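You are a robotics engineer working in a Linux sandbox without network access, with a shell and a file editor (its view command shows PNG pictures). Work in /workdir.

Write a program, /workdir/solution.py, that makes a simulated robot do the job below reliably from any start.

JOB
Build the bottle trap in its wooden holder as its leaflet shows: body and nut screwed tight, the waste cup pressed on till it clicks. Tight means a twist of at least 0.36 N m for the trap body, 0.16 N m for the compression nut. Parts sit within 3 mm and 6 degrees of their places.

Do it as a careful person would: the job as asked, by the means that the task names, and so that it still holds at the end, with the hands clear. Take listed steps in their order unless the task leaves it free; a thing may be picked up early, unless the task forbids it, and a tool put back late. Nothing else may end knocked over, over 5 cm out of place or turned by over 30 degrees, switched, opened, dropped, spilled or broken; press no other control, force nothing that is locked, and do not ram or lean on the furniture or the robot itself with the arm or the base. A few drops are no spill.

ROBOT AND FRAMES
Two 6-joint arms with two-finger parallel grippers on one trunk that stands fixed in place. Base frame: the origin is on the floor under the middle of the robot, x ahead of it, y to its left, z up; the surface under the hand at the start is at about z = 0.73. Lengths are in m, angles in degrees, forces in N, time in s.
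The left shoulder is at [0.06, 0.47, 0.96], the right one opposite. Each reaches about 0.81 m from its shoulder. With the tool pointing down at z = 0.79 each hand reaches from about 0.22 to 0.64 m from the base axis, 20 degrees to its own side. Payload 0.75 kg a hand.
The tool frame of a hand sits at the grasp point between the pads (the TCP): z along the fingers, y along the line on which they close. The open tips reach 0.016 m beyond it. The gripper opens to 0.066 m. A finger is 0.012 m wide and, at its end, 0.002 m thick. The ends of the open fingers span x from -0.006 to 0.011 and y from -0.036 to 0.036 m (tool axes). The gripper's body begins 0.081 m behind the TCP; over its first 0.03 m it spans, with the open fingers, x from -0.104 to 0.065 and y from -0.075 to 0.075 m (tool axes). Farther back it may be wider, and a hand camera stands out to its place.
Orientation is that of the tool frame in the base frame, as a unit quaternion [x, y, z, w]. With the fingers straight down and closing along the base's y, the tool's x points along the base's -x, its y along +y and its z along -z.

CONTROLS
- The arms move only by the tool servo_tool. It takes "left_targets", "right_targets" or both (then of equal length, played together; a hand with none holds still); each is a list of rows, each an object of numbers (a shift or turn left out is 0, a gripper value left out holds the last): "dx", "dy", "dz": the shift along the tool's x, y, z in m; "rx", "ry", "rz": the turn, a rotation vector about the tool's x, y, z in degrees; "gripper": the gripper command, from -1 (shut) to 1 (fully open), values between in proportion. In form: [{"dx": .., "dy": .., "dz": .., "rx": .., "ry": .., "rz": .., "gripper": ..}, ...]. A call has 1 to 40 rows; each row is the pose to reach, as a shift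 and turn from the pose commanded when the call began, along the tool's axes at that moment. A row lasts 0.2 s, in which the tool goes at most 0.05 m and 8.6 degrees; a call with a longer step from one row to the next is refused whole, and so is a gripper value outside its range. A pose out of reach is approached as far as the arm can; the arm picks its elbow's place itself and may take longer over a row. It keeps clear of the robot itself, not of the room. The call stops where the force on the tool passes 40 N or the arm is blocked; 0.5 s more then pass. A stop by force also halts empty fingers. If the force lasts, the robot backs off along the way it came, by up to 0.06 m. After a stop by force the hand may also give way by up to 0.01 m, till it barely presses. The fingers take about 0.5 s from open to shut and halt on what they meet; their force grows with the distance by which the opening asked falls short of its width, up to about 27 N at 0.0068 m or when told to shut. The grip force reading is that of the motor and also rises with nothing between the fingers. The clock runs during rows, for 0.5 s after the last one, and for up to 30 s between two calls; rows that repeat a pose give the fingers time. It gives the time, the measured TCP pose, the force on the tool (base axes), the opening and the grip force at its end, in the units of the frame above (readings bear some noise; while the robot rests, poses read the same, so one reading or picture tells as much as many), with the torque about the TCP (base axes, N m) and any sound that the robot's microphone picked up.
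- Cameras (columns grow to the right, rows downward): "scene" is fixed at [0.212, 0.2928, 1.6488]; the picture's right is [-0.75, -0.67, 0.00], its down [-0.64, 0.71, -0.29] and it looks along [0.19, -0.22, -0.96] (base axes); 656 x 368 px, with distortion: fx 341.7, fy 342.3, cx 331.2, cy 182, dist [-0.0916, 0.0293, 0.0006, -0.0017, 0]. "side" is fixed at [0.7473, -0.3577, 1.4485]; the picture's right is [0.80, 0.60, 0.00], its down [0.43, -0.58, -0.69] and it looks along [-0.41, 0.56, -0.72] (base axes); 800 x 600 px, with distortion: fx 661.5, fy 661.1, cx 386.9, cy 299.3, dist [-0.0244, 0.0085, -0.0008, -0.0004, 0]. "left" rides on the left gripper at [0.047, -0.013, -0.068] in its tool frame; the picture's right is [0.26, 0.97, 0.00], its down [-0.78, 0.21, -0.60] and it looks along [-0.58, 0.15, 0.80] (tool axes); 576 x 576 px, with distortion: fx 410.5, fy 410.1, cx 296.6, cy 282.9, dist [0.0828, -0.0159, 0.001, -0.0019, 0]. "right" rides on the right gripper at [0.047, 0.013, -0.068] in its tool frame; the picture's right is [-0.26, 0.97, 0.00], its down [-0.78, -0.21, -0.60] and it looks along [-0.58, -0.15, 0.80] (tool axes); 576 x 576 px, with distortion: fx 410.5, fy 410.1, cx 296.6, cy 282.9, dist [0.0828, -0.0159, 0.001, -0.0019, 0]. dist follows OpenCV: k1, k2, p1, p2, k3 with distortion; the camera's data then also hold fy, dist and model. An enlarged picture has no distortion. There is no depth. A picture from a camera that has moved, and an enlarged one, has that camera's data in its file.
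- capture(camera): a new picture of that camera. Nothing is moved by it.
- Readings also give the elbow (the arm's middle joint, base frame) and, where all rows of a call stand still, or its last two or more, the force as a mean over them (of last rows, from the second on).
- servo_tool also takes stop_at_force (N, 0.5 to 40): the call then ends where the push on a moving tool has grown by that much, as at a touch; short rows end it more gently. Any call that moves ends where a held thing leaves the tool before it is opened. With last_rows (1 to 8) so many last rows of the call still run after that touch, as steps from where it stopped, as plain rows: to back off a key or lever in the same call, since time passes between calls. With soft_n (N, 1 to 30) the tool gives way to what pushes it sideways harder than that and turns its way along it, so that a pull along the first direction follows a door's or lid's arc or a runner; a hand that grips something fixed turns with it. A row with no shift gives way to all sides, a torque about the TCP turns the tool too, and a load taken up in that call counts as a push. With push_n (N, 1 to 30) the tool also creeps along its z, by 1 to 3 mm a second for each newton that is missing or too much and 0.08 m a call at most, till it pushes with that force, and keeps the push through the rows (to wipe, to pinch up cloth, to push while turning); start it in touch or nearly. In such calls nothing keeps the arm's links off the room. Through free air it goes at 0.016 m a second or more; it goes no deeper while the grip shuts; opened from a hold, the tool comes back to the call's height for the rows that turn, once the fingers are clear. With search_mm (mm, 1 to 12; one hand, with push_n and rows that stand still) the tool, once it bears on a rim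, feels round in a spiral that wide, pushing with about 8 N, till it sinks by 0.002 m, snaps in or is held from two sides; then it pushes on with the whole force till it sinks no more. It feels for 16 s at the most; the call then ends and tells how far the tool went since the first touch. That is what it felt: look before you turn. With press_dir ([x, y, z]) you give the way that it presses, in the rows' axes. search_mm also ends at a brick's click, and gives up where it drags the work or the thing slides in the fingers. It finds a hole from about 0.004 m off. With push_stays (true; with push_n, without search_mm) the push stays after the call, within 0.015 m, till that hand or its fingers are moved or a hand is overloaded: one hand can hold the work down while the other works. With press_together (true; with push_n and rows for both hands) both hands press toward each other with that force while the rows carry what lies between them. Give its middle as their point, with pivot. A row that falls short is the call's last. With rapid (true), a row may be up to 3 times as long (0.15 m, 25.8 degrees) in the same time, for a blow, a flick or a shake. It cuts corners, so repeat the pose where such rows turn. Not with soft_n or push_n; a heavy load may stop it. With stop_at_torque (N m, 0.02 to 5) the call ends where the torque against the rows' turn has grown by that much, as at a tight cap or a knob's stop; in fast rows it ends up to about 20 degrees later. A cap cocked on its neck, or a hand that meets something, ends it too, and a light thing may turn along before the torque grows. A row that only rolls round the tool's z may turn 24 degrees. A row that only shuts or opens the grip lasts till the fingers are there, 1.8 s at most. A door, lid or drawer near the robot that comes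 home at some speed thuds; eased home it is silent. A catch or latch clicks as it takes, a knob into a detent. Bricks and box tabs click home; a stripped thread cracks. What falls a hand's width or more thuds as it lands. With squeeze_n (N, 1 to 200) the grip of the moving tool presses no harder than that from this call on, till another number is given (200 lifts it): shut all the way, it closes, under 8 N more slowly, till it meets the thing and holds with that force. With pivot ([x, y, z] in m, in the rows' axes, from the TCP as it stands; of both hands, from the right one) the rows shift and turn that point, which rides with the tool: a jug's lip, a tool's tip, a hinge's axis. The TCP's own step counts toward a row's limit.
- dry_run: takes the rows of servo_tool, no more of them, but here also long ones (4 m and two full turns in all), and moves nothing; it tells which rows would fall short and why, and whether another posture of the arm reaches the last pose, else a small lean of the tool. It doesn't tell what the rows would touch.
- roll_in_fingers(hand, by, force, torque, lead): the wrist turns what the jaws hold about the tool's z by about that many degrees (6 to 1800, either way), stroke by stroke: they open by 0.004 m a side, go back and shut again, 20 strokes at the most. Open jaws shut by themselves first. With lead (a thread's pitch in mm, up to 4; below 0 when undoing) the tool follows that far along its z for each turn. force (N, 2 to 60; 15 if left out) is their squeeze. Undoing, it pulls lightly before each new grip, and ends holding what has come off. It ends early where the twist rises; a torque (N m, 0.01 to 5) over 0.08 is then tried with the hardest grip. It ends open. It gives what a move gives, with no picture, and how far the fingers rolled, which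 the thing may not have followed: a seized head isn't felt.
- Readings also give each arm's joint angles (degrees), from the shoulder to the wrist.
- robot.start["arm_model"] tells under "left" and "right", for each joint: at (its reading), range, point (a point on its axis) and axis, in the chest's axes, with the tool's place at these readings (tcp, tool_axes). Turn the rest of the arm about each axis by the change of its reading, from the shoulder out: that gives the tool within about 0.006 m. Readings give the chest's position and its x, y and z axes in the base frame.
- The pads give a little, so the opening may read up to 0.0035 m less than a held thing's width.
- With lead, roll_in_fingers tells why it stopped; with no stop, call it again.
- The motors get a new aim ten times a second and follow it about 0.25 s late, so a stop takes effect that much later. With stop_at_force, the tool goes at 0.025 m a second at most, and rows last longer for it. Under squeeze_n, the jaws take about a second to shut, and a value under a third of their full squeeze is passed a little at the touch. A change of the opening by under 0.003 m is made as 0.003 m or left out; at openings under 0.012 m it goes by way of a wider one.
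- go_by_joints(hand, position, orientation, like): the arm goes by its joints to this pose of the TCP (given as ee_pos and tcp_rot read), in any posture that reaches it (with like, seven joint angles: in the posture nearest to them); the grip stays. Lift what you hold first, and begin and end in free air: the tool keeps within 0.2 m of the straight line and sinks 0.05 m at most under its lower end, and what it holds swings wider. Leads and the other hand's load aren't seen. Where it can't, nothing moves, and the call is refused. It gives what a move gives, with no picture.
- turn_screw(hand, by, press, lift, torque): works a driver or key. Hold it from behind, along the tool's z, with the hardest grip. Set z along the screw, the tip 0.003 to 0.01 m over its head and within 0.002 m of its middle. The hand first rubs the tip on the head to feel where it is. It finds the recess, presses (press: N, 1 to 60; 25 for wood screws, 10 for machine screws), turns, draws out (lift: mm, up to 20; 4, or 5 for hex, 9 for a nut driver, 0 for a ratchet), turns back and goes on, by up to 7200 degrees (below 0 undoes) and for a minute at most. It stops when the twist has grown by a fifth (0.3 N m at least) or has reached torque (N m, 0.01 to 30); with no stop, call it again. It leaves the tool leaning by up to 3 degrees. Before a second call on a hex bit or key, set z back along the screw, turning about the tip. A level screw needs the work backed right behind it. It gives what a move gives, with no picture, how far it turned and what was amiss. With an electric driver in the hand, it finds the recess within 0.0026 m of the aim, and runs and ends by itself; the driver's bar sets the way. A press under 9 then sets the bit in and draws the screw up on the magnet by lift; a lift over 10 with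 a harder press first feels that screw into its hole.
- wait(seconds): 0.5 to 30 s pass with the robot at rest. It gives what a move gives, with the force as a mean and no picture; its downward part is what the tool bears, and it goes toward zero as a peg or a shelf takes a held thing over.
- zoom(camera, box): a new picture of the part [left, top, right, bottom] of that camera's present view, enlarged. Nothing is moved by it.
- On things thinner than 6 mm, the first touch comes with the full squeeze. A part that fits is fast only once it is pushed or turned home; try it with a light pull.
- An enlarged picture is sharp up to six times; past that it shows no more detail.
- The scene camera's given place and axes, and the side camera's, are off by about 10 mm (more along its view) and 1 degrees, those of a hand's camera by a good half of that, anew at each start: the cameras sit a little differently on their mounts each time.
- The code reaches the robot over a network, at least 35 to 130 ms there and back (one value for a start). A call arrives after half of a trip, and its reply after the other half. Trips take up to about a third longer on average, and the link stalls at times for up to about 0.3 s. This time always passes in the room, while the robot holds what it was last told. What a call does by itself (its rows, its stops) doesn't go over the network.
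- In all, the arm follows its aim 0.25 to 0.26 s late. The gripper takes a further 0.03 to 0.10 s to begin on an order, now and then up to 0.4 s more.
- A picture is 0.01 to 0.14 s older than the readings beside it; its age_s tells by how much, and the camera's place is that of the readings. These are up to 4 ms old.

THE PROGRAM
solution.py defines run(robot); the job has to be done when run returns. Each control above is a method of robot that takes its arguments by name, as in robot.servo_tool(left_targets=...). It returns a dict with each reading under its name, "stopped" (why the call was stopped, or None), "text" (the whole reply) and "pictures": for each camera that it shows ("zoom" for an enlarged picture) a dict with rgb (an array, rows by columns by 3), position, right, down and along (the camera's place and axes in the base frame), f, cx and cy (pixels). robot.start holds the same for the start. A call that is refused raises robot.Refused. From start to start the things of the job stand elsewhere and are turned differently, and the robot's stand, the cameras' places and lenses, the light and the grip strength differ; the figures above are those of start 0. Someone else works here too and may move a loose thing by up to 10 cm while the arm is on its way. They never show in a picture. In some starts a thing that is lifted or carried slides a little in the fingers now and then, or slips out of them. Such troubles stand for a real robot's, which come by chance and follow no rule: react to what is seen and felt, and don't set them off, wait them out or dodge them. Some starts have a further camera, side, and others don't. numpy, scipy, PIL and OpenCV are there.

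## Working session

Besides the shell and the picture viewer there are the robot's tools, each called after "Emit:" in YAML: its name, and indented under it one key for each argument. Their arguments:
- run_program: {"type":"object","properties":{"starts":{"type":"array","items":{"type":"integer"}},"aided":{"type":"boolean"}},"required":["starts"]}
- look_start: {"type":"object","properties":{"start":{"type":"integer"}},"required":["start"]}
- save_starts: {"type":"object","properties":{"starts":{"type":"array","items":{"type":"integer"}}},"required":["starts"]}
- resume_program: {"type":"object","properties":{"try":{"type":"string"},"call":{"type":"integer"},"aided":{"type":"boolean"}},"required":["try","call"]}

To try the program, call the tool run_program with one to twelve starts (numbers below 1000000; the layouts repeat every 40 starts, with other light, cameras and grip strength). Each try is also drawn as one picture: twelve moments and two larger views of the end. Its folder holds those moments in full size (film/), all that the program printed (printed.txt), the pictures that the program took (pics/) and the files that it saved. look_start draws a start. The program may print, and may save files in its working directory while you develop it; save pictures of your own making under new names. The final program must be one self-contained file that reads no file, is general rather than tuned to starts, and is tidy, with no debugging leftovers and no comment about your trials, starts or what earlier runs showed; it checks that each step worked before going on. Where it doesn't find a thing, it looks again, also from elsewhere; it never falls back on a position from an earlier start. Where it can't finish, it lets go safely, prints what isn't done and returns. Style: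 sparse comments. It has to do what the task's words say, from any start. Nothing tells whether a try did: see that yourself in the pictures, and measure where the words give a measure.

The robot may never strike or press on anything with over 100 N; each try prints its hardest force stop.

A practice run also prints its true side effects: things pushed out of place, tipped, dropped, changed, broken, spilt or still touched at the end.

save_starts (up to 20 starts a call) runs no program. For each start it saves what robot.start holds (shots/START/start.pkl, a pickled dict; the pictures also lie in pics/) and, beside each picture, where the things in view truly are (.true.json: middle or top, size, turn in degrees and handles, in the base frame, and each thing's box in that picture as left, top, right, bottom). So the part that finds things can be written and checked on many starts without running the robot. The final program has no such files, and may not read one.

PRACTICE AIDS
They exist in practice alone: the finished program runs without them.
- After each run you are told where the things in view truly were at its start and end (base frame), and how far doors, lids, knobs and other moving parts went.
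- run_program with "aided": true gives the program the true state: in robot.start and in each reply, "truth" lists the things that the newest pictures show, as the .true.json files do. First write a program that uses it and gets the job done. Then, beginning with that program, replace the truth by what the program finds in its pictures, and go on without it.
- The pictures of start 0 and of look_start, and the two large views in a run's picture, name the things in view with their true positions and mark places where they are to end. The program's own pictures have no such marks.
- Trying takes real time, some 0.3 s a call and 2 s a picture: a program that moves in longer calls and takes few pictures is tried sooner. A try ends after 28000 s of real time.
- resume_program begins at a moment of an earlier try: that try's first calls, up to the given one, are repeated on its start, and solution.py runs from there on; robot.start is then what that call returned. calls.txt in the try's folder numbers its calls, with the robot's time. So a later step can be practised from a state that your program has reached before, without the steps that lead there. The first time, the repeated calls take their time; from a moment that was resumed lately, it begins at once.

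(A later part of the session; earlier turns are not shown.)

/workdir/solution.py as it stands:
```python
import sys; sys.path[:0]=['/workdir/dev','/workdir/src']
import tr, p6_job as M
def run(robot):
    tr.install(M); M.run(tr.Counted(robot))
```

```bash
cd /workdir; wc -l src/*.py; cat build.py; cat src/p0_geo.py src/p1_vision.py
```

```text
   94 src/p0_geo.py
  358 src/p1_vision.py
  190 src/p2_arm.py
  127 src/p3_hand.py
  223 src/p4_survey.py
  274 src/p5_plan.py
  430 src/p6_job.py
 1696 total
import re,glob,sys
out=[]
for f in sorted(glob.glob('/workdir/src/p[0-9]_*.py')):
    s=re.sub(r'^from p\d_\w+ import \*\n','',open(f).read(),flags=re.M).strip('\n')
    out.append(s)
open(sys.argv[1] if len(sys.argv)>1 else '/workdir/solution.py','w').write('\n\n\n'.join(out)+'\n')
from collections import namedtuple
from contextlib import contextmanager, suppress
from functools import cached_property
from itertools import islice, product

import cv2
import numpy as np
from numpy.linalg import inv, norm
from scipy.optimize import least_squares
from scipy.spatial import ConvexHull
from scipy.spatial.transform import Rotation

MM = 1e-3
DEG = np.pi / 180
UP = np.array([0.0, 0.0, 1.0])
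TABLE = 0.73


class Trouble(Exception):
    """A step did not work out."""


# ---------------------------------------------------------------- geometry

def pose(R=np.eye(3), p=(0, 0, 0)):
    T = np.eye(4)
    T[:3, :3], T[:3, 3] = R, p
    return T


def shift(x=0.0, y=0.0, z=0.0):
    return pose(p=(x, y, z))


def spin(axis, angle):
    """Turns about a coordinate axis, for any array of angles."""
    c, s = np.cos(angle), np.sin(angle)
    i, j = (axis + 1) % 3, (axis + 2) % 3
    T = np.zeros(np.shape(angle) + (4, 4))
    T[..., axis, axis] = T[..., 3, 3] = 1
    T[..., i, i] = T[..., j, j] = c
    T[..., j, i], T[..., i, j] = s, -s
    return T


def rot(v):
    return Rotation.from_rotvec(v).as_matrix()


def rotvec(R):
    return Rotation.from_matrix(R).as_rotvec()


def twist(d):
    return pose(rot(d[3:]), d[:3])


def untwist(T):
    return np.concatenate([T[..., :3, 3], rotvec(T[..., :3, :3])], -1)


def apply(T, P):
    return np.asarray(P) @ np.swapaxes(T[..., :3, :3], -1, -2) + (T[..., None, :3, 3] if T.ndim > 2 else T[:3, 3])


def unit(v):
    return v / (norm(v, axis=-1, keepdims=True) + 1e-12)


def wrap(angle, period=2 * np.pi):
    return (angle + period / 2) % period - period / 2


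def heading(v):
    return np.arctan2(v[..., 1], v[..., 0])


def lean_of(T):
    return np.arccos(np.clip(T[..., 2, 2], -1, 1))


def align(a, b):
    """The shortest turn that takes direction a to direction b."""
    c = np.cross(a, b)
    return rot(unit(c) * np.arctan2(norm(c), a @ b))


def between(A, B, t):
    return pose(rot(t * rotvec(B[:3, :3] @ A[:3, :3].T)) @ A[:3, :3], A[:3, 3] + t * (B[:3, 3] - A[:3, 3]))


def pointing(azimuth, lean, roll):
    """Tool axes: fingers leaning from straight down toward an azimuth, then rolled."""
    return spin(2, azimuth) @ spin(1, np.pi - lean) @ spin(2, roll)
from p0_geo import *


# ------------------------------------------------------------------ shapes
# Sizes are given in mm. A shape is a list of solids; each yields edge points and blocks rays.

def along(segments, step):
    points, tangents = [np.zeros((0, 3))], [np.zeros((0, 3))]
    for p, q in segments:
        count = max(1, int(norm(q - p) / step))
        points.append(p + (np.arange(count)[:, None] + 0.5) / count * (q - p))
        tangents.append(np.tile(unit(q - p), (count, 1)))
    return np.vstack(points), np.vstack(tangents)


class Lathe:
    """A turned solid: its (r, z) outline and the rings of it that show as edges."""

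    CELL = 0.2 * MM

    def __init__(self, outline, rings):
        self.outline, self.rings = np.array(outline) * MM, np.array(rings) * MM
        self.radius, self.top = self.outline.max(0)
        self.bottom = self.outline[:, 1].min()
        cells = (self.outline - [0, self.bottom - MM]) / self.CELL
        section = np.zeros((int(cells[:, 1].max()) + 6, int(cells[:, 0].max()) + 6), np.uint8)
        cv2.fillPoly(section, [np.round(cells * 16).astype(np.int32)], 1, shift=4)
        self.section = cv2.erode(section, np.ones((5, 5), np.uint8)).astype(bool)
        self.hull = ConvexHull(np.vstack([self.outline, self.outline * [-1, 1]])).equations

    def edges(self, eye, step):
        sides = []
        for (r0, z0), (r1, z1) in zip(self.outline[:-1], self.outline[1:]):
            if z1 - z0 > 2.5 * MM and r0 > 0:
                cosine = (r0 + (r1 - r0) / (z1 - z0) * (eye[2] - z0)) / (norm(eye[:2]) + 1e-9)
                if abs(cosine) < 1:
                    for a in heading(eye) + np.array([-1, 1]) * np.arccos(cosine):
                        out = np.array([np.cos(a), np.sin(a), 0])
                        sides.append((r0 * out + z0 * UP, r1 * out + z1 * UP))
        points, tangents = ([part] for part in along(sides, step))
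        for r, z in self.rings:
            a = np.linspace(0, 2 * np.pi, max(12, int(2 * np.pi * r / step)), endpoint=False)
            points.append(np.c_[r * np.cos(a), r * np.sin(a), 0 * a + z])
            tangents.append(np.c_[-np.sin(a), np.cos(a), 0 * a])
        return np.vstack(points), np.vstack(tangents)

    def blocks(self, P, eye):
        ray, size = unit(eye - P), np.hypot(self.radius, (self.top - self.bottom) / 2)
        to_middle = (self.top + self.bottom) / 2 * UP - P
        closest = (to_middle * ray).sum(1)
        near = norm(to_middle - closest[:, None] * ray, axis=1) < size
        t = np.maximum(closest[near] - size, 0)[:, None] + np.arange(0, 2 * size, 0.8 * MM)
        X = P[near, None] + ray[near, None] * t[..., None]
        row = np.clip(((X[..., 2] - self.bottom + MM) / self.CELL + 0.5).astype(int), 0, len(self.section) - 1)
        column = (np.hypot(X[..., 0], X[..., 1]) / self.CELL + 0.5).astype(int)
        near[near] = self.section[row, np.minimum(column, self.section.shape[1] - 1)].any(1)
        return near

    def gap(self, P):
        return (np.c_[np.hypot(P[:, 0], P[:, 1]), P[:, 2]] @ self.hull[:, :2].T + self.hull[:, 2]).max(1)

    def corners(self):
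        a = np.arange(16) * np.pi / 8
        return np.vstack([np.c_[r * np.cos(a), r * np.sin(a), 0 * a + z] for r, z in self.outline])


class Block:
    """The convex solid round some points (or none), with straight edges."""

    def __init__(self, points, segments=()):
        self.points, self.segments = np.reshape(points, (-1, 3)) * MM, np.array(segments) * MM
        self.faces = np.unique(ConvexHull(self.points).equations.round(7) if len(points) else [[0, 0, 0, 1.0]], axis=0)

    def edges(self, eye, step):
        return along(self.segments, step)

    def blocks(self, P, eye):
        a, b = (X @ self.faces[:, :3].T + self.faces[:, 3] + 0.3 * MM for X in (P, eye))
        t = a / (a - b + 1e-12)
        return ~((a > 0) & (b > 0)).any(1) & (np.where(a > 0, t, 0).max(1) < np.where(b > 0, t, 1).min(1))

    def gap(self, P):
        return (P @ self.faces[:, :3].T + self.faces[:, 3]).max(1)

    def corners(self):
        return self.points


class Moved:
    """A solid in another place."""

    def __init__(self, solid, frame):
        self.solid, self.frame, self.back = solid, frame, inv(frame)

    def edges(self, eye, step):
        P, D = self.solid.edges(apply(self.back, eye), step)
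        return apply(self.frame, P), D @ self.frame[:3, :3].T

    def blocks(self, P, eye):
        return self.solid.blocks(apply(self.back, P), apply(self.back, eye))

    def gap(self, P):
        return self.solid.gap(apply(self.back, P))

    def corners(self):
        return apply(self.frame, self.solid.corners())


def prism(polygon, bottom, top, shown='t', solid=True):
    """shown: edges at the (t)op, at the (b)ottom and (v)ertical ones."""
    low, high = (np.c_[polygon, np.full(len(polygon), z)] for z in (bottom, top))
    edges = {'t': zip(high, np.roll(high, 1, 0)), 'b': zip(low, np.roll(low, 1, 0)), 'v': zip(low, high)}
    return Block(np.vstack([low, high]) if solid else [], [edge for kind in shown for edge in edges[kind]])


def hexagon(radius):
    a = np.arange(6) * np.pi / 3
    return radius * np.c_[np.cos(a), np.sin(a)]


def oblong(x, y):
    return [(x, -y), (x, y), (-x, y), (-x, -y)]


def ring(inner, outer, height):
    outline = [(inner, 0.8), (inner + 0.8, 0), (outer - 0.5, 0), (outer, 0.5), (outer, height - 0.5),
               (outer - 0.5, height), (inner + 0.8, height), (inner, height - 0.8)]
    return [Lathe(outline, [outline[k] for k in (0, 3, 4, 7)])]


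def disc(radius, bottom, top):
    return Lathe([(0, bottom), (radius, bottom), (radius, top), (0, top)], [(radius, top)])


def finger_outline(width):
    segments = []
    for side in (-1, 1):
        y = width / MM / 2 - 0.2
        segments += [((-1.5, side * (y + 0.1), 15.1), (-13.3, side * (y + 3.36), -17.3)),
                     ((-0.5, side * y, 16), (7.8, side * y, 16)),
                     ((8.7, side * (y + 2.3), 15.1), (13.1, side * (y + 12.2), -7.3))]
    return [Block([], segments)]


def finger_solids(width):
    """The fingers with some margin, for what they hide."""
    y = width / MM / 2
    return [Block([(x, side * (y + out), z) for z, xs, outs in ((18, (-2.5, 10), (-1.2, 3)), (-42, (-24, 22), (4, 32)))
                   for x in xs for out in outs]) for side in (-1, 1)]


OUTLET = shift(z=40 * MM) @ spin(1, np.pi / 2)
SHAPES = {
    'holder': [prism(oblong(54.95, 54.95), 0, 8), prism(hexagon(23.74), 10, 24, solid=False),
               Lathe([(0, 8), (41.8, 8), (41.8, 24), (0, 24)], [(41.8, 8), (41.8, 24)])]
    + [Moved(disc(3.6, 8, 8.5), shift(x * MM, y * MM)) for x, y in oblong(45, 45)],
    'bowl': [Lathe([(0, 20.4), (27.15, 20.4), (27.15, 39.8), (29, 39.8), (29, 43.8), (24.5, 43.8), (24.5, 58.8),
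                    (23.4, 60), (21, 60), (21, 23), (0, 23)],
                   [(27.15, 20.4), (29, 39.8), (29, 43.8), (24.5, 58.8), (23.4, 60), (21, 60)]),
             prism(hexagon(23.2), 0, 20.4, 'bv')],
    'bowl seal': ring(25.2, 29.5, 4),
    'body': [Lathe([(26, 0), (28.9, 0), (29.6, 1), (29.6, 14), (29, 14), (29, 61), (26.2, 64.9), (20.9, 64.9), (20.9, 79),
                    (20, 80), (17, 80), (17, 62), (26, 62)],
                   [(26, 0), (29.1, 0.2), (29.6, 14), (29, 61), (26.2, 64.9), (20.1, 80), (17, 80)]),
             Moved(Lathe([(15, 27), (17.55, 27), (17.55, 51.1), (17, 52.1), (15, 52.1)], [(17, 52.1), (15, 52.1)]), OUTLET)],
    'tube': [Lathe([(12.75, 0), (16, 0), (16, 66), (20, 66), (20, 68.1), (16, 68.1), (16, 104.6), (15.6, 105),
                    (12.75, 105)], [(16, 0.5), (20, 66), (20, 68.1), (16, 68.1), (16, 104.6), (12.75, 105)])],
    'tube seal': ring(16.4, 20.5, 6),
    'nut': [Lathe([(22, 0), (26.7, 0), (26.7, 23.4), (26.2, 24), (16.5, 24), (16.5, 21), (22, 21)],
                  [(26.7, 0.3), (26.4, 23.8), (16.5, 24), (16.5, 21)])],
    'cup': [Lathe([(16, 0), (19.5, 0), (19.5, 15), (27.9, 20.85), (27.9, 36), (30, 37), (30, 39), (25.8, 39),
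                   (24.9, 23), (12, 17), (16, 17)], [(19.5, 0), (27.9, 20.85), (30, 39), (25.8, 39), (24.9, 23)])],
    'strainer': [Lathe([(0, 0), (23.5, 2.5), (23.5, 8.65), (2.9, 8.65), (2.9, 19.1), (6.85, 19.1), (6.85, 27.8),
                        (5.5, 28.8), (0, 28.8)], [(23.5, 2.5), (23.5, 8.65), (6.85, 19.1), (5.5, 28.8)])],
    'seal rest': [prism(oblong(35, 70), 0, 6), prism(oblong(12, 70), 6, 14)],
    'tube stand': [prism(oblong(30, 30), 0, 10), disc(11.5, 10, 34)],
    'soap tank': [Lathe([(0, 0), (23.5, 0), (23.5, 36), (20, 40), (13.3, 40), (13.3, 46), (9.5, 46), (9.5, 41),
                         (0, 41)], [(23.5, 36), (13.3, 46), (9.5, 46)])],
    'drip dish': [Lathe([(0, 0), (37, 0), (37, 16), (31, 16), (31, 4), (0, 4)], [(37, 16), (31, 16), (31, 4)])],
    'bristle head': [disc(28, 0, 28), disc(11.5, 28, 39)],
    'tank cap': [disc(13.5, 0, 18)],
    'leaflet': [Block([(x, y, z) for x, z in ((0, 0), (193, 0), (96.5, 265)) for y in (-212, 212)])],
}
CORNERS = {name: np.vstack([solid.corners() for solid in shape]) for name, shape in SHAPES.items()}
MIDDLE = {name: (P.min(0) + P.max(0)) / 2 for name, P in CORNERS.items()}
RADIUS = {name: norm(P - MIDDLE[name], axis=1).max() for name, P in CORNERS.items()}


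# ------------------------------------------------------------------ vision

class View:
    """An undistorted picture, its camera's pose, and the things (shape, pose) that may hide others in it."""

    def __init__(self, picture, camera=None, screens=()):
        given = Rotation.from_matrix(np.c_[picture['right'], picture['down'], picture['along']]).as_matrix()
        self.given = pose(given, picture['position'])
        self.camera = self.given if camera is None else camera
        self.screens = list(screens)
        self.f, self.centre, rgb = float(picture['f']), np.array([picture['cx'], picture['cy']]), picture['rgb']
        self.size = np.array(rgb.shape[1::-1])
        self.valid = picture.get('valid', np.ones(rgb.shape[:2], np.uint8))
        if 'dist' in picture:
            lens, plain = (np.array([[self.f, 0, self.centre[0]], [0, fy, self.centre[1]], [0, 0, 1]])
                           for fy in (picture['fy'], self.f))
            maps = cv2.initUndistortRectifyMap(lens, np.array(picture['dist'], float), None, plain,
                                               rgb.shape[1::-1], cv2.CV_32FC1)
            rgb = cv2.remap(rgb, *maps, cv2.INTER_CUBIC, borderMode=cv2.BORDER_REPLICATE)
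            self.valid = cv2.remap(self.valid, *maps, cv2.INTER_NEAREST)
        self.valid = cv2.erode(self.valid, np.ones((7, 7), np.uint8), borderValue=0)
        self.rgb = rgb
        r, g, b = np.moveaxis(np.log(cv2.GaussianBlur(rgb.astype(np.float32), (0, 0), 0.8) + 25), 2, 0)
        self.tones = np.dstack([(r + g + b) / 3, r - b, g - (r + b) / 2])

    @property
    def eye(self):
        return self.camera[:3, 3]

    def shrunk(self, f):
        """The same view with a focal length of f pixels at the most."""
        size = np.round(self.size * min(1, f / self.f)).astype(int)
        scale, (right, down, along) = size[0] / self.size[0], self.camera[:3, :3].T
        rgb, valid = (cv2.resize(image, tuple(size.tolist()), interpolation=cv2.INTER_AREA) for image in (self.rgb, self.valid))
        cx, cy = (self.centre + 0.5) * scale - 0.5
        view = View(dict(rgb=rgb, valid=valid, position=self.eye, right=right, down=down, along=along, f=self.f * scale,
                         cx=cx, cy=cy), screens=self.screens)
        view.backdrop = self.backdrop
        return view

    @cached_property
    def ridges(self):
        """For each of twelve directions, a blurred map of the edges that run that way."""
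        tones = cv2.GaussianBlur(self.tones, (0, 0), 0.9)
        gx, gy = cv2.Sobel(tones, -1, 1, 0) / 8, cv2.Sobel(tones, -1, 0, 1) / 8
        xx, xy, yy = (gx * gx).sum(2), (gx * gy).sum(2), (gy * gy).sum(2)
        maps = []
        for c, s in np.float32([np.cos(np.arange(12) * np.pi / 12), np.sin(np.arange(12) * np.pi / 12)]).T:
            across = xx * s * s - 2 * xy * s * c + yy * c * c
            edge = self.valid * across / (across + 12 * (xx + yy - across) + 0.015 ** 2)
            maps.append(cv2.GaussianBlur(cv2.dilate(edge, np.ones((3, 3))), (0, 0), 1.5))
        return np.array(maps)

    @cached_property
    def backdrop(self):
        return np.median(self.tones[::4, ::4][self.valid[::4, ::4] > 0], 0)

    def directions(self, P, D):
        return np.round(heading(self.pixels(P + 1e-4 * D) - self.pixels(P)) / np.pi * 12).astype(int) % 12

    def pixels(self, P):
        X = apply(inv(self.camera), P)
        return X[..., :2] / np.maximum(X[..., 2:], 1e-3) * self.f + self.centre

    def rays(self, pixels):
        uv = (np.asarray(pixels) - self.centre) / self.f
        return unit(np.concatenate([uv, np.ones_like(uv[..., :1])], -1)) @ self.camera[:3, :3].T

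    def shows(self, P):
        u = np.clip(self.pixels(P), 0, self.size - 1).astype(int)
        return self.valid[u[..., 1], u[..., 0]] > 0

    def open_to(self, P, things):
        seen = np.ones(len(P), bool)
        for shape, place in things:
            back = inv(place)
            for solid in shape:
                seen[seen] = ~solid.blocks(apply(back, P[seen]), apply(back, self.eye))
        return seen

    def outline(self, shape, T, spacing=5):
        """Points and tangents of the edges of a thing that this view shows, and their share of those facing it."""
        eye = apply(inv(T), self.eye)
        step = max(spacing * norm(eye) / self.f, 0.8 * MM)
        P, D = (np.vstack(column) for column in zip(*(solid.edges(eye, step) for solid in shape)))
        P, D = apply(T, P), D @ T[:3, :3].T
        facing = self.open_to(P, [(shape, T)])
        seen = facing & self.shows(P)
        seen[seen] = self.open_to(P[seen], self.screens)
        return P[seen], D[seen], seen.sum() / max(facing.sum(), 1)

    def scan(self, P, D, reach):
        """Looks across each edge point: the pixel shift per metre, the offsets of edges found, and their strengths."""
        u = self.pixels(P)
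        tangent = unit(self.pixels(P + 1e-4 * D) - u)
        normal = np.c_[-tangent[:, 1], tangent[:, 0]]
        steps = np.arange(-reach - 1, reach + 1.01, 0.5)
        profile = 0
        for aside in (-2, 0, 2):
            at = (u[:, None] + normal[:, None] * steps[:, None] + aside * tangent[:, None]).astype(np.float32)
            profile += cv2.remap(self.tones, at[..., 0], at[..., 1], cv2.INTER_CUBIC, borderMode=cv2.BORDER_REPLICATE)
        slope = norm(profile[:, 2:] - profile[:, :-2], axis=2) / 3
        a, b, c = slope[:, :-2], slope[:, 1:-1], slope[:, 2:]
        peak = (b > a) & (b >= c)
        offsets = steps[2:-2] + np.where(peak, 0.25 * (a - c) / np.minimum(a - 2 * b + c, -1e-9), 0)
        X = apply(inv(self.camera), P)
        gain = np.c_[normal, -(normal * X[:, :2]).sum(1) / X[:, 2]] * self.f / X[:, 2:] @ self.camera[:3, :3].T
        return gain, offsets, peak * b ** 2 / (b ** 2 + 0.02 ** 2)


Fit = namedtuple('Fit', 'pose score count share information')


def fit(views, shape, T, spread, reaches=(12, 5, 3), prior=None):
    """Moves a shape onto the edges in the views. spread: how unsure its pose is, as a twist in its own axes."""
    prior, stiffness = T if prior is None else prior, np.diag(np.array(spread, float) ** -2)
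    for reach in reaches:
        rows = []
        for view in views:
            P, D, share = view.outline(shape, T)
            if len(P):
                gain, offsets, strength = view.scan(P, D, reach)
                gain = gain @ T[:3, :3]
                rows.append((np.c_[gain, np.cross(apply(inv(T), P), gain)], offsets, strength))
        if not rows:
            return Fit(T, 0.0, 0, 0.0, np.zeros((6, 6)))
        J, offsets, strength = (np.vstack(column) for column in zip(*rows))
        so_far, d = untwist(inv(prior) @ T), np.zeros(6)
        for blur in np.geomspace(reach / 2, max(0.6, reach / 6), 8):
            gaps = offsets - (J @ d)[:, None]
            votes = strength * np.exp(-0.5 * (gaps / blur) ** 2)
            total = votes.sum(1)
            weighted = J.T * (0.3 * total / (total + 0.2) / blur ** 2)
            pull = weighted @ ((votes * gaps).sum(1) / (total + 1e-12))
            d += np.linalg.solve(weighted @ J + stiffness, pull - stiffness @ (so_far + d))
        T = T @ twist(d)
    leeway = np.maximum(1, 0.15 * MM * norm(J[:, :3], axis=1))[:, None]
    hits = (strength * np.exp(-0.5 * ((offsets - (J @ d)[:, None]) / leeway) ** 2)).max(1)
    return Fit(T, hits.mean(), len(hits), share, weighted @ J)


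def peaks(votes, count, apart):
    votes = votes.copy()
    for _ in range(count):
        y, x = np.unravel_index(votes.argmax(), votes.shape)
        cv2.circle(votes, (int(x), int(y)), apart, 0, -1)
        yield x, y


def slide(view, shape, T, radius, count=1):
    """The best matches of a shape's outline within so many pixels, as sight lines through its middle."""
    P, D, _ = view.outline(shape, T, 6)
    if len(P) < 8:
        return T[:3, 3], []
    ridges = np.pad(view.ridges, [(0, 0), (radius, radius), (radius, radius)])
    votes = np.zeros((2 * radius + 1, 2 * radius + 1), np.float32)
    for k, (x, y) in zip(view.directions(P, D), np.round(view.pixels(P)).astype(int)):
        votes += ridges[k, y:y + 2 * radius + 1, x:x + 2 * radius + 1]
    middle = P.mean(0)
    return middle, [view.rays(view.pixels(middle) + [x - radius, y - radius]) for x, y in peaks(votes, count, 8)]


def search(view, shape, T, spread, span, level=False, count=3):
    """Fits a shape that may be up to span away from T, sideways in the view or else on its level."""
    radius = int(span * view.f / norm(T[:3, 3] - view.eye)) + 2
    middle, rays = slide(view, shape, T, radius, count)
    sight, starts = middle - view.eye, [T]
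    for ray in rays:
        starts.append(shift(*ray * (sight[2] / ray[2] if level else norm(sight)) - sight) @ T)
    return max((fit([view], shape, S, spread) for S in starts), key=lambda found: found.score)
```

```bash
cd /workdir; cat src/p2_arm.py src/p3_hand.py
```

```text
from p0_geo import *


# -------------------------------------------------------------------- arms

class Arm:
    """One arm: kinematics with a learnt error model, and motion that allows for joint friction."""

    JOINTS = [0, 1, 3, 4, 5, 6]
    # joint offsets, sag, base shift and turn, camera shift and turn
    SPREAD = np.r_[np.array([0.5, 0.5, 0.5, 3, 1.5, 1]) * DEG, [0.3 * DEG] * 3, 20 * MM, 20 * MM, 6 * MM, 0.1 * DEG, 0.1 * DEG, 2 * DEG,
                   [0.5 * MM] * 3, [0.4 * DEG] * 3]

    def __init__(self, robot, side):
        self.robot, self.side = robot, side
        self.sign = 1 if side == 'left' else -1
        model = robot.start['arm_model'][side]
        points = apply(pose(np.array(robot.start['chest axes']).T, robot.start['chest position']),
                       np.vstack([model['point'], model['tcp']]))
        self.shoulder = points[1]
        self.upper, self.fore, self.hand = (norm(points[b] - points[a]) for a, b in ((1, 3), (3, 5), (5, 7)))
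        rise = points[3] - points[1]
        self.mirror = np.where([1, 0, 0, 1, 0, 1], -np.sign(model['axis'][0][2]), 1)
        waist, pitch = np.radians(model['at'][:2]) * self.mirror[:2]
        self.bend = np.arctan2(rise[0] * np.cos(waist) - rise[1] * np.sin(waist), rise[2]) - pitch
        self.limits = np.radians(model['range'])[self.JOINTS]
        self.error = np.zeros(len(self.SPREAD))
        right, along = np.array([0.2564 * self.sign, 0.9666, 0]), np.array([-0.5779, 0.1531 * self.sign, 0.8016])
        self.mount = pose(Rotation.from_matrix(np.c_[right, np.cross(along, right), along]).as_matrix(),
                          [0.0476, -0.0126 * self.sign, -0.0683])
        self.sightings, self.sounds = [], ''
        self.trim = np.zeros(6)
        self.read(robot.start)
        self.sync()

    # kinematics

    def chain(self, q):
        """Elbow, wrist and tool frames of the ideal arm."""
        q = np.moveaxis(np.asarray(q), -1, 0)
        elbow = shift(*self.shoulder) @ spin(2, -q[0]) @ spin(1, q[1] + self.bend) @ shift(z=self.upper)
        wrist = elbow @ spin(1, q[2] - self.bend) @ shift(z=self.fore) @ spin(2, -q[3])
        return elbow, wrist, wrist @ spin(1, q[4]) @ spin(2, -q[5]) @ shift(z=self.hand)

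    def ideal(self, q):
        return self.chain(q)[2]

    def ideal_joints(self, T):
        w = T[..., :3, 3] - self.hand * T[..., :3, 2] - self.shoulder
        d = norm(w, axis=-1)
        knee = np.arccos(np.clip((d ** 2 - self.upper ** 2 - self.fore ** 2) / (2 * self.upper * self.fore), -1, 1))
        q0, q2 = -heading(w), knee + self.bend
        q1 = (np.arccos(w[..., 2] / d) - self.bend
              - np.arctan2(self.fore * np.sin(knee), self.upper + self.fore * np.cos(knee)))
        R = spin(1, -q1 - q2) @ spin(2, q0) @ T
        return np.stack([q0, q1, q2, -heading(R[..., 2]), lean_of(R), -np.arctan2(R[..., 2, 1], -R[..., 2, 0])], -1)

    def levers(self, q):
        """How far out the elbow, the wrist and the tool are from the shoulder."""
        out = spin(2, -np.asarray(q)[..., 0])[..., :3, 0]
        return [((T[..., :3, 3] - self.shoulder) * out).sum(-1) for T in self.chain(q)]

    def offsets(self, q, error):
        e, w, t = self.levers(q)
        zero = 0 * e
        return error[:6] + np.stack([zero, error[6] * (e + w + t), error[7] * (w + t - 2 * e), zero,
                                     error[8] * 3 * (t - w), zero], -1)

    def stand(self, error):
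        return shift(*self.shoulder) @ twist(error[9:15]) @ shift(*-self.shoulder)

    def tool_at(self, q, error=None):
        error = self.error if error is None else error
        return self.stand(error) @ self.ideal(q + self.offsets(q, error))

    def joints_for(self, T):
        q = self.ideal_joints(inv(self.stand(self.error)) @ T)
        return q - self.offsets(q, self.error)

    def reaches(self, q, margin=1.5 * DEG):
        inside = ((q > self.limits[:, 0] + margin) & (q < self.limits[:, 1] - margin)).all(-1)
        return (inside & (q[..., 2] > self.bend + 14 * DEG) & (q[..., 2] < 140 * DEG) & (np.abs(q[..., 3]) < 110 * DEG)
                & (q[..., 4] > 8 * DEG))

    def jacobian(self, q, point=(0, 0, 0)):
        T = self.ideal(q + np.vstack([np.zeros(6), 1e-6 * np.eye(6)])) @ shift(*point)
        return np.c_[T[1:, :3, 3] - T[0, :3, 3], rotvec(T[1:, :3, :3] @ T[0, :3, :3].T)].T / 1e-6

    @property
    def tool(self):
        return self.tool_at(self.q)

    @property
    def camera(self):
        return self.mount @ twist(self.error[15:])

    def calibrate(self, loose=False):
        """Fits the error model to all sightings; loose: the camera's place on the hand is not yet known."""
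        q, seen, place, weight = (np.array(column) for column in zip(*self.sightings))
        spread = self.SPREAD.copy()
        spread[15:18] *= 12 if loose else 1

        def misfit(x):
            error = x * spread
            D = inv(place) @ self.tool_at(q, error) @ self.mount @ twist(error[15:]) @ inv(seen) @ place
            return np.r_[np.einsum('nij,nj->ni', weight, untwist(D)).ravel(), x]

        self.error = least_squares(misfit, self.error / spread, loss='soft_l1' if loose else 'cauchy').x * spread

    # readings

    def read(self, reply):
        self.reply = reply
        self.sounds += str(reply.get('heard', ''))
        self.width = reply[self.side + '_grip_width']
        T = pose(Rotation.from_quat(reply[self.side + '_tcp_rot']).as_matrix(), reply[self.side + '_ee_pos'])
        q = np.radians(reply[self.side + '_joint angles'])[self.JOINTS] * self.mirror
        F, scale = self.ideal(q), np.r_[[0.15 * MM] * 3, [0.05 * DEG] * 3]
        J = self.jacobian(q) / scale[:, None]
        gap = np.r_[T[:3, 3] - F[:3, 3], rotvec(T[:3, :3] @ F[:3, :3].T)] / scale
        self.q = q + np.linalg.solve(J.T @ J + np.eye(6) / (0.05 * DEG) ** 2, J.T @ gap)
        return reply

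    # motion

    def friction(self, q):
        """How far the command has to lead each joint to move it backward (row 0) or forward (row 1)."""
        e, w, t = self.levers(q)
        side = 0.39 * np.sin(q[1] + q[2]) * np.sin(q[3]) * np.sin(q[4])
        back = [-0.17, -0.6 - 2.6 * e - 3.1 * w, -0.8, side - 0.18, -0.25 - 1.5 * (t - w), -0.2]
        forth = [0.15, 0.44 - 0.9 * e - 0.55 * w - 0.5 * t, 0.04, side + 0.18, 0.25 - 1.5 * (t - w), 0.2]
        return np.radians([back, forth]) + self.trim

    def sync(self):
        """Sets the command afresh, in the middle of the friction band, where it is no longer known."""
        self.aim = self.q + self.friction(self.q).mean(0)
        T = self.ideal(self.aim)
        with suppress(self.robot.Refused):
            self.read(self.robot.go_by_joints(hand=self.side, position=T[:3, 3].tolist(),
                                              orientation=Rotation.from_matrix(T[:3, :3]).as_quat().tolist(),
                                              like=np.insert(self.q * self.mirror / DEG, 2, 0).tolist()))

    def row_size(self, path):
        """How many rows each step of a joint path is worth."""
        T = self.ideal(path)
        steps = untwist(inv(T[:-1]) @ T[1:])
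        return np.maximum(norm(steps[:, :3], axis=1) / (45 * MM), norm(steps[:, 3:], axis=1) / (8.2 * DEG))

    def send(self, aims, grip=None):
        """Plays joint commands as rows of servo_tool."""
        aims = np.vstack([self.aim, aims])
        aims = np.vstack([np.linspace(a, b, int(size) + 2)[1:]
                          for a, b, size in zip(aims, aims[1:], self.row_size(aims))])
        for first in range(0, len(aims), 40):
            steps = untwist(inv(self.ideal(self.aim)) @ self.ideal(aims[first:first + 40]))
            rows = [dict(zip(('dx', 'dy', 'dz', 'rx', 'ry', 'rz'), np.r_[d[:3], d[3:] / DEG].tolist())) for d in steps]
            if grip is not None:
                rows = [dict(row, gripper=float(np.clip(grip / 0.033 - 1, -1, 1))) for row in rows]
            reply = self.read(self.robot.servo_tool(**{self.side + '_targets': rows}))
            self.aim = aims[first + len(rows) - 1].copy()
            halt = reply['stopped'] or next((key for key in reply if key.startswith(self.side + ' hand')), None)
            if halt:
                self.sync()
                raise Trouble('the %s arm was stopped: %s' % (self.side, halt))

    def follow(self, path, grip=None):
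        """Takes the joints along a path, the command leading each by its friction."""
        at, lead, way, aims = self.q.copy(), self.aim - self.q, np.zeros(6), []
        for q in path:
            moving = np.abs(q - at) > 0.04 * DEG
            way = np.where(moving, np.sign(q - at), way)
            band = self.friction(q)
            wanted = np.where(way > 0, band[1], np.where(way < 0, band[0], np.clip(lead, *band)))
            if np.abs(wanted - lead).max() > 0.5 * DEG:
                aims += [at + (lead + wanted) / 2, at + wanted]
            lead, at = wanted, np.where(moving, q, at)
            aims.append(at + lead)
        self.send(aims + aims[-1:], grip)

    def line(self, T, step=15 * MM, grip=None):
        A = self.tool
        count = int(max(norm(T[:3, 3] - A[:3, 3]) / step, norm(rotvec(T[:3, :3] @ A[:3, :3].T)) / (5 * DEG))) + 1
        self.follow(self.joints_for(np.array([between(A, T, (k + 1) / count) for k in range(count)])), grip)

    def paced(self, path, slowness=1):
        """Points of a fine joint path that lie a row apart."""
        sizes = np.maximum(1.25 * self.row_size(path), np.abs(np.diff(path, axis=0)).max(1) / (9 * DEG))
        gone = np.r_[0, np.cumsum(sizes * slowness + 1e-9)]
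        stops = np.linspace(0, gone[-1], int(gone[-1]) + 2)[1:]
        return np.array([np.interp(stops, gone, joint) for joint in path.T]).T
from p1_vision import *
from p2_arm import *


# ------------------------------------------------------------------- hands

OPEN = 66 * MM
LEAD = 2 * MM
TIPS = np.array([3.6, 0, 14.7]) * MM
PADS = shift(*TIPS)


def screwed(T, centre, angles):
    """A pose after clockwise turns down the thread about an upright axis."""
    poses = shift(*centre) @ spin(2, -angles) @ shift(*-centre) @ T
    poses[..., 2, 3] -= LEAD * angles / (2 * np.pi)
    return poses


def frame_in(lens, camera, point, radius):
    """The zoom box that shows a ball round a point."""
    size, X = np.array(lens['rgb'].shape[1::-1]), apply(inv(camera), point)
    half = size / 2 * np.clip(2 * radius * lens['f'] / X[2] / size.min(), 1 / 6, 1)
    middle = np.clip(X[:2] / X[2] * lens['f'] + [lens['cx'], lens['cy']], half, size - half)
    return np.r_[middle - half, middle + half].tolist()


class Hand(Arm):
    """An arm with its gripper and camera."""

    STIFFNESS = np.array([118, 126, 196, 33, 86, 20.0])

    def __init__(self, robot, side):
        super().__init__(robot, side)
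        self.lens, self.load, self.backdrop = robot.start['pictures'][side], None, None

    def look(self, point=None, radius=None, screens=()):
        camera = self.tool @ self.camera
        if point is None:
            picture = self.robot.capture(camera=self.side)['pictures'][self.side]
        else:
            box = frame_in(self.lens, camera, point, radius)
            picture = self.robot.zoom(camera=self.side, box=box)['pictures']['zoom']
        view = View(picture, camera, [(finger_solids(self.width), self.tool)] + list(screens))
        view.backdrop = self.backdrop = view.backdrop if self.backdrop is None else self.backdrop
        return view

    def find_mount(self, views):
        """Places the camera on the hand by where it sees the open fingers."""
        rgb = np.median([view.rgb for view in views], 0).astype(np.uint8)
        view = View(dict({key: self.lens[key] for key in ('position', 'right', 'down', 'along', 'f', 'cx', 'cy')},
                         rgb=rgb), self.camera)
        spread = [5 * MM] * 3 + [0.5 * DEG] * 3
        found = max((search(view, finger_outline(self.width), shift(z=z * MM), spread, 10 * MM)
                     for z in range(-12, 13, 3)), key=lambda found: found.score)
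        self.mount = inv(found.pose) @ self.camera if found.score > 0.8 else self.camera
        self.error[15:] = 0

    def sight(self, q, view, found, place):
        """Notes where the camera was, from its view of a fixed thing whose place is known."""
        seen = place @ inv(found.pose) @ view.camera
        cover = inv(found.information + np.eye(6)) + np.diag([0.2 * MM] * 3 + [0.08 * DEG] * 3) ** 2
        self.sightings.append((q, seen, place, np.linalg.cholesky(inv(cover)).T))

    def grip(self, width):
        self.relax()
        self.send([self.aim] * 2, width)

    def relax(self):
        """Centres the command in the friction band, so that the arm doesn't creep."""
        middle = self.q + self.friction(self.q).mean(0)
        self.send([(self.aim + middle) / 2, middle])

    def miss(self, T, point):
        return apply(self.tool, point) - apply(T, point)

    def steer(self, T, point, weights=(1, 1, 1)):
        """Goes to a pose nearby, and trims the command by what is still missing there."""
        self.line(T)
        gap = np.r_[-self.miss(T, point) * weights, rotvec(T[:3, :3] @ self.tool[:3, :3].T)]
        J = self.jacobian(self.q, point)
        self.trim = np.clip(self.trim + 0.3 * np.linalg.solve(J.T @ J + 1e-3 * np.eye(6), J.T @ gap),
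                            -0.5 * DEG, 0.5 * DEG)

    def settle(self, T, point=TIPS, within=0.6 * MM, slack=2.5 * MM, tries=6):
        """Centres a point of the tool over its place in a pose; its height is corrected only beyond some slack."""
        for _ in range(tries):
            miss = self.miss(T, point)
            off = abs(miss[2]) > slack
            if norm(miss[:2]) < within and not off:
                break
            self.steer(shift(z=np.clip(miss[2] - 0.4 * MM, -0.7 * slack, 0.4 * slack)) @ T, point, (1, 1, 0.5 * off))

    def lower(self, T, point=TIPS, step=2.5 * MM, patience=3, feel=0.0):
        """Lets the tool down to a pose in small steps; where it is held up, it feels about. Returns what is left."""
        lowest, stalls = self.miss(T, point)[2], 0
        while lowest > 0 and stalls < patience:
            aside = feel * np.sqrt(max(stalls - 1, 0)) * np.array([np.cos(2.4 * stalls), np.sin(2.4 * stalls)])
            height = max(lowest - step, -0.5 * MM) - min(stalls, 3) * MM
            self.steer(shift(*aside, height) @ T, point, (1, 1, 0))
            height = self.miss(T, point)[2]
            lowest, stalls = min(lowest, height), 0 if height < lowest - 0.7 * MM else stalls + 1
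        return lowest

    def bear_down(self, T, force):
        """Presses the fingertips down with a force, keeping them in line with a pose."""
        q = self.joints_for(shift(z=self.miss(T, TIPS)[2]) @ T)
        lead, band = -force * self.jacobian(q, TIPS)[2] / self.STIFFNESS, self.friction(q)
        lead += band.mean(0) + np.clip(lead / (0.3 * DEG), -1, 1) * (band[1] - band[0]) / 2
        self.send(np.linspace(self.aim, q + lead, 4)[[1, 2, 3, 3]])
        return norm(self.reply[self.side + '_wrist_force'])

    def twist(self):
        """The clockwise torque of the last joint."""
        wrench = np.r_[self.reply[self.side + '_wrist_force'], self.reply[self.side + '_torque']]
        return self.jacobian(self.q)[:, 5] @ wrench

    def wind(self, T, centre, angle, step, torque):
        """Turns a gripped screw part from a pose, step by step, till it resists. Returns the angle and torque."""
        stops = np.linspace(0, angle, round(angle / step) + 1)
        for last, gone in zip(stops, stops[1:]):
            angles = np.linspace(last, gone, int(step / (6 * DEG)) + 2)[1:]
            self.follow(self.joints_for(screwed(T, centre, angles)))
            reached = self.twist()
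            if reached > torque:
                break
        return gone, reached
```

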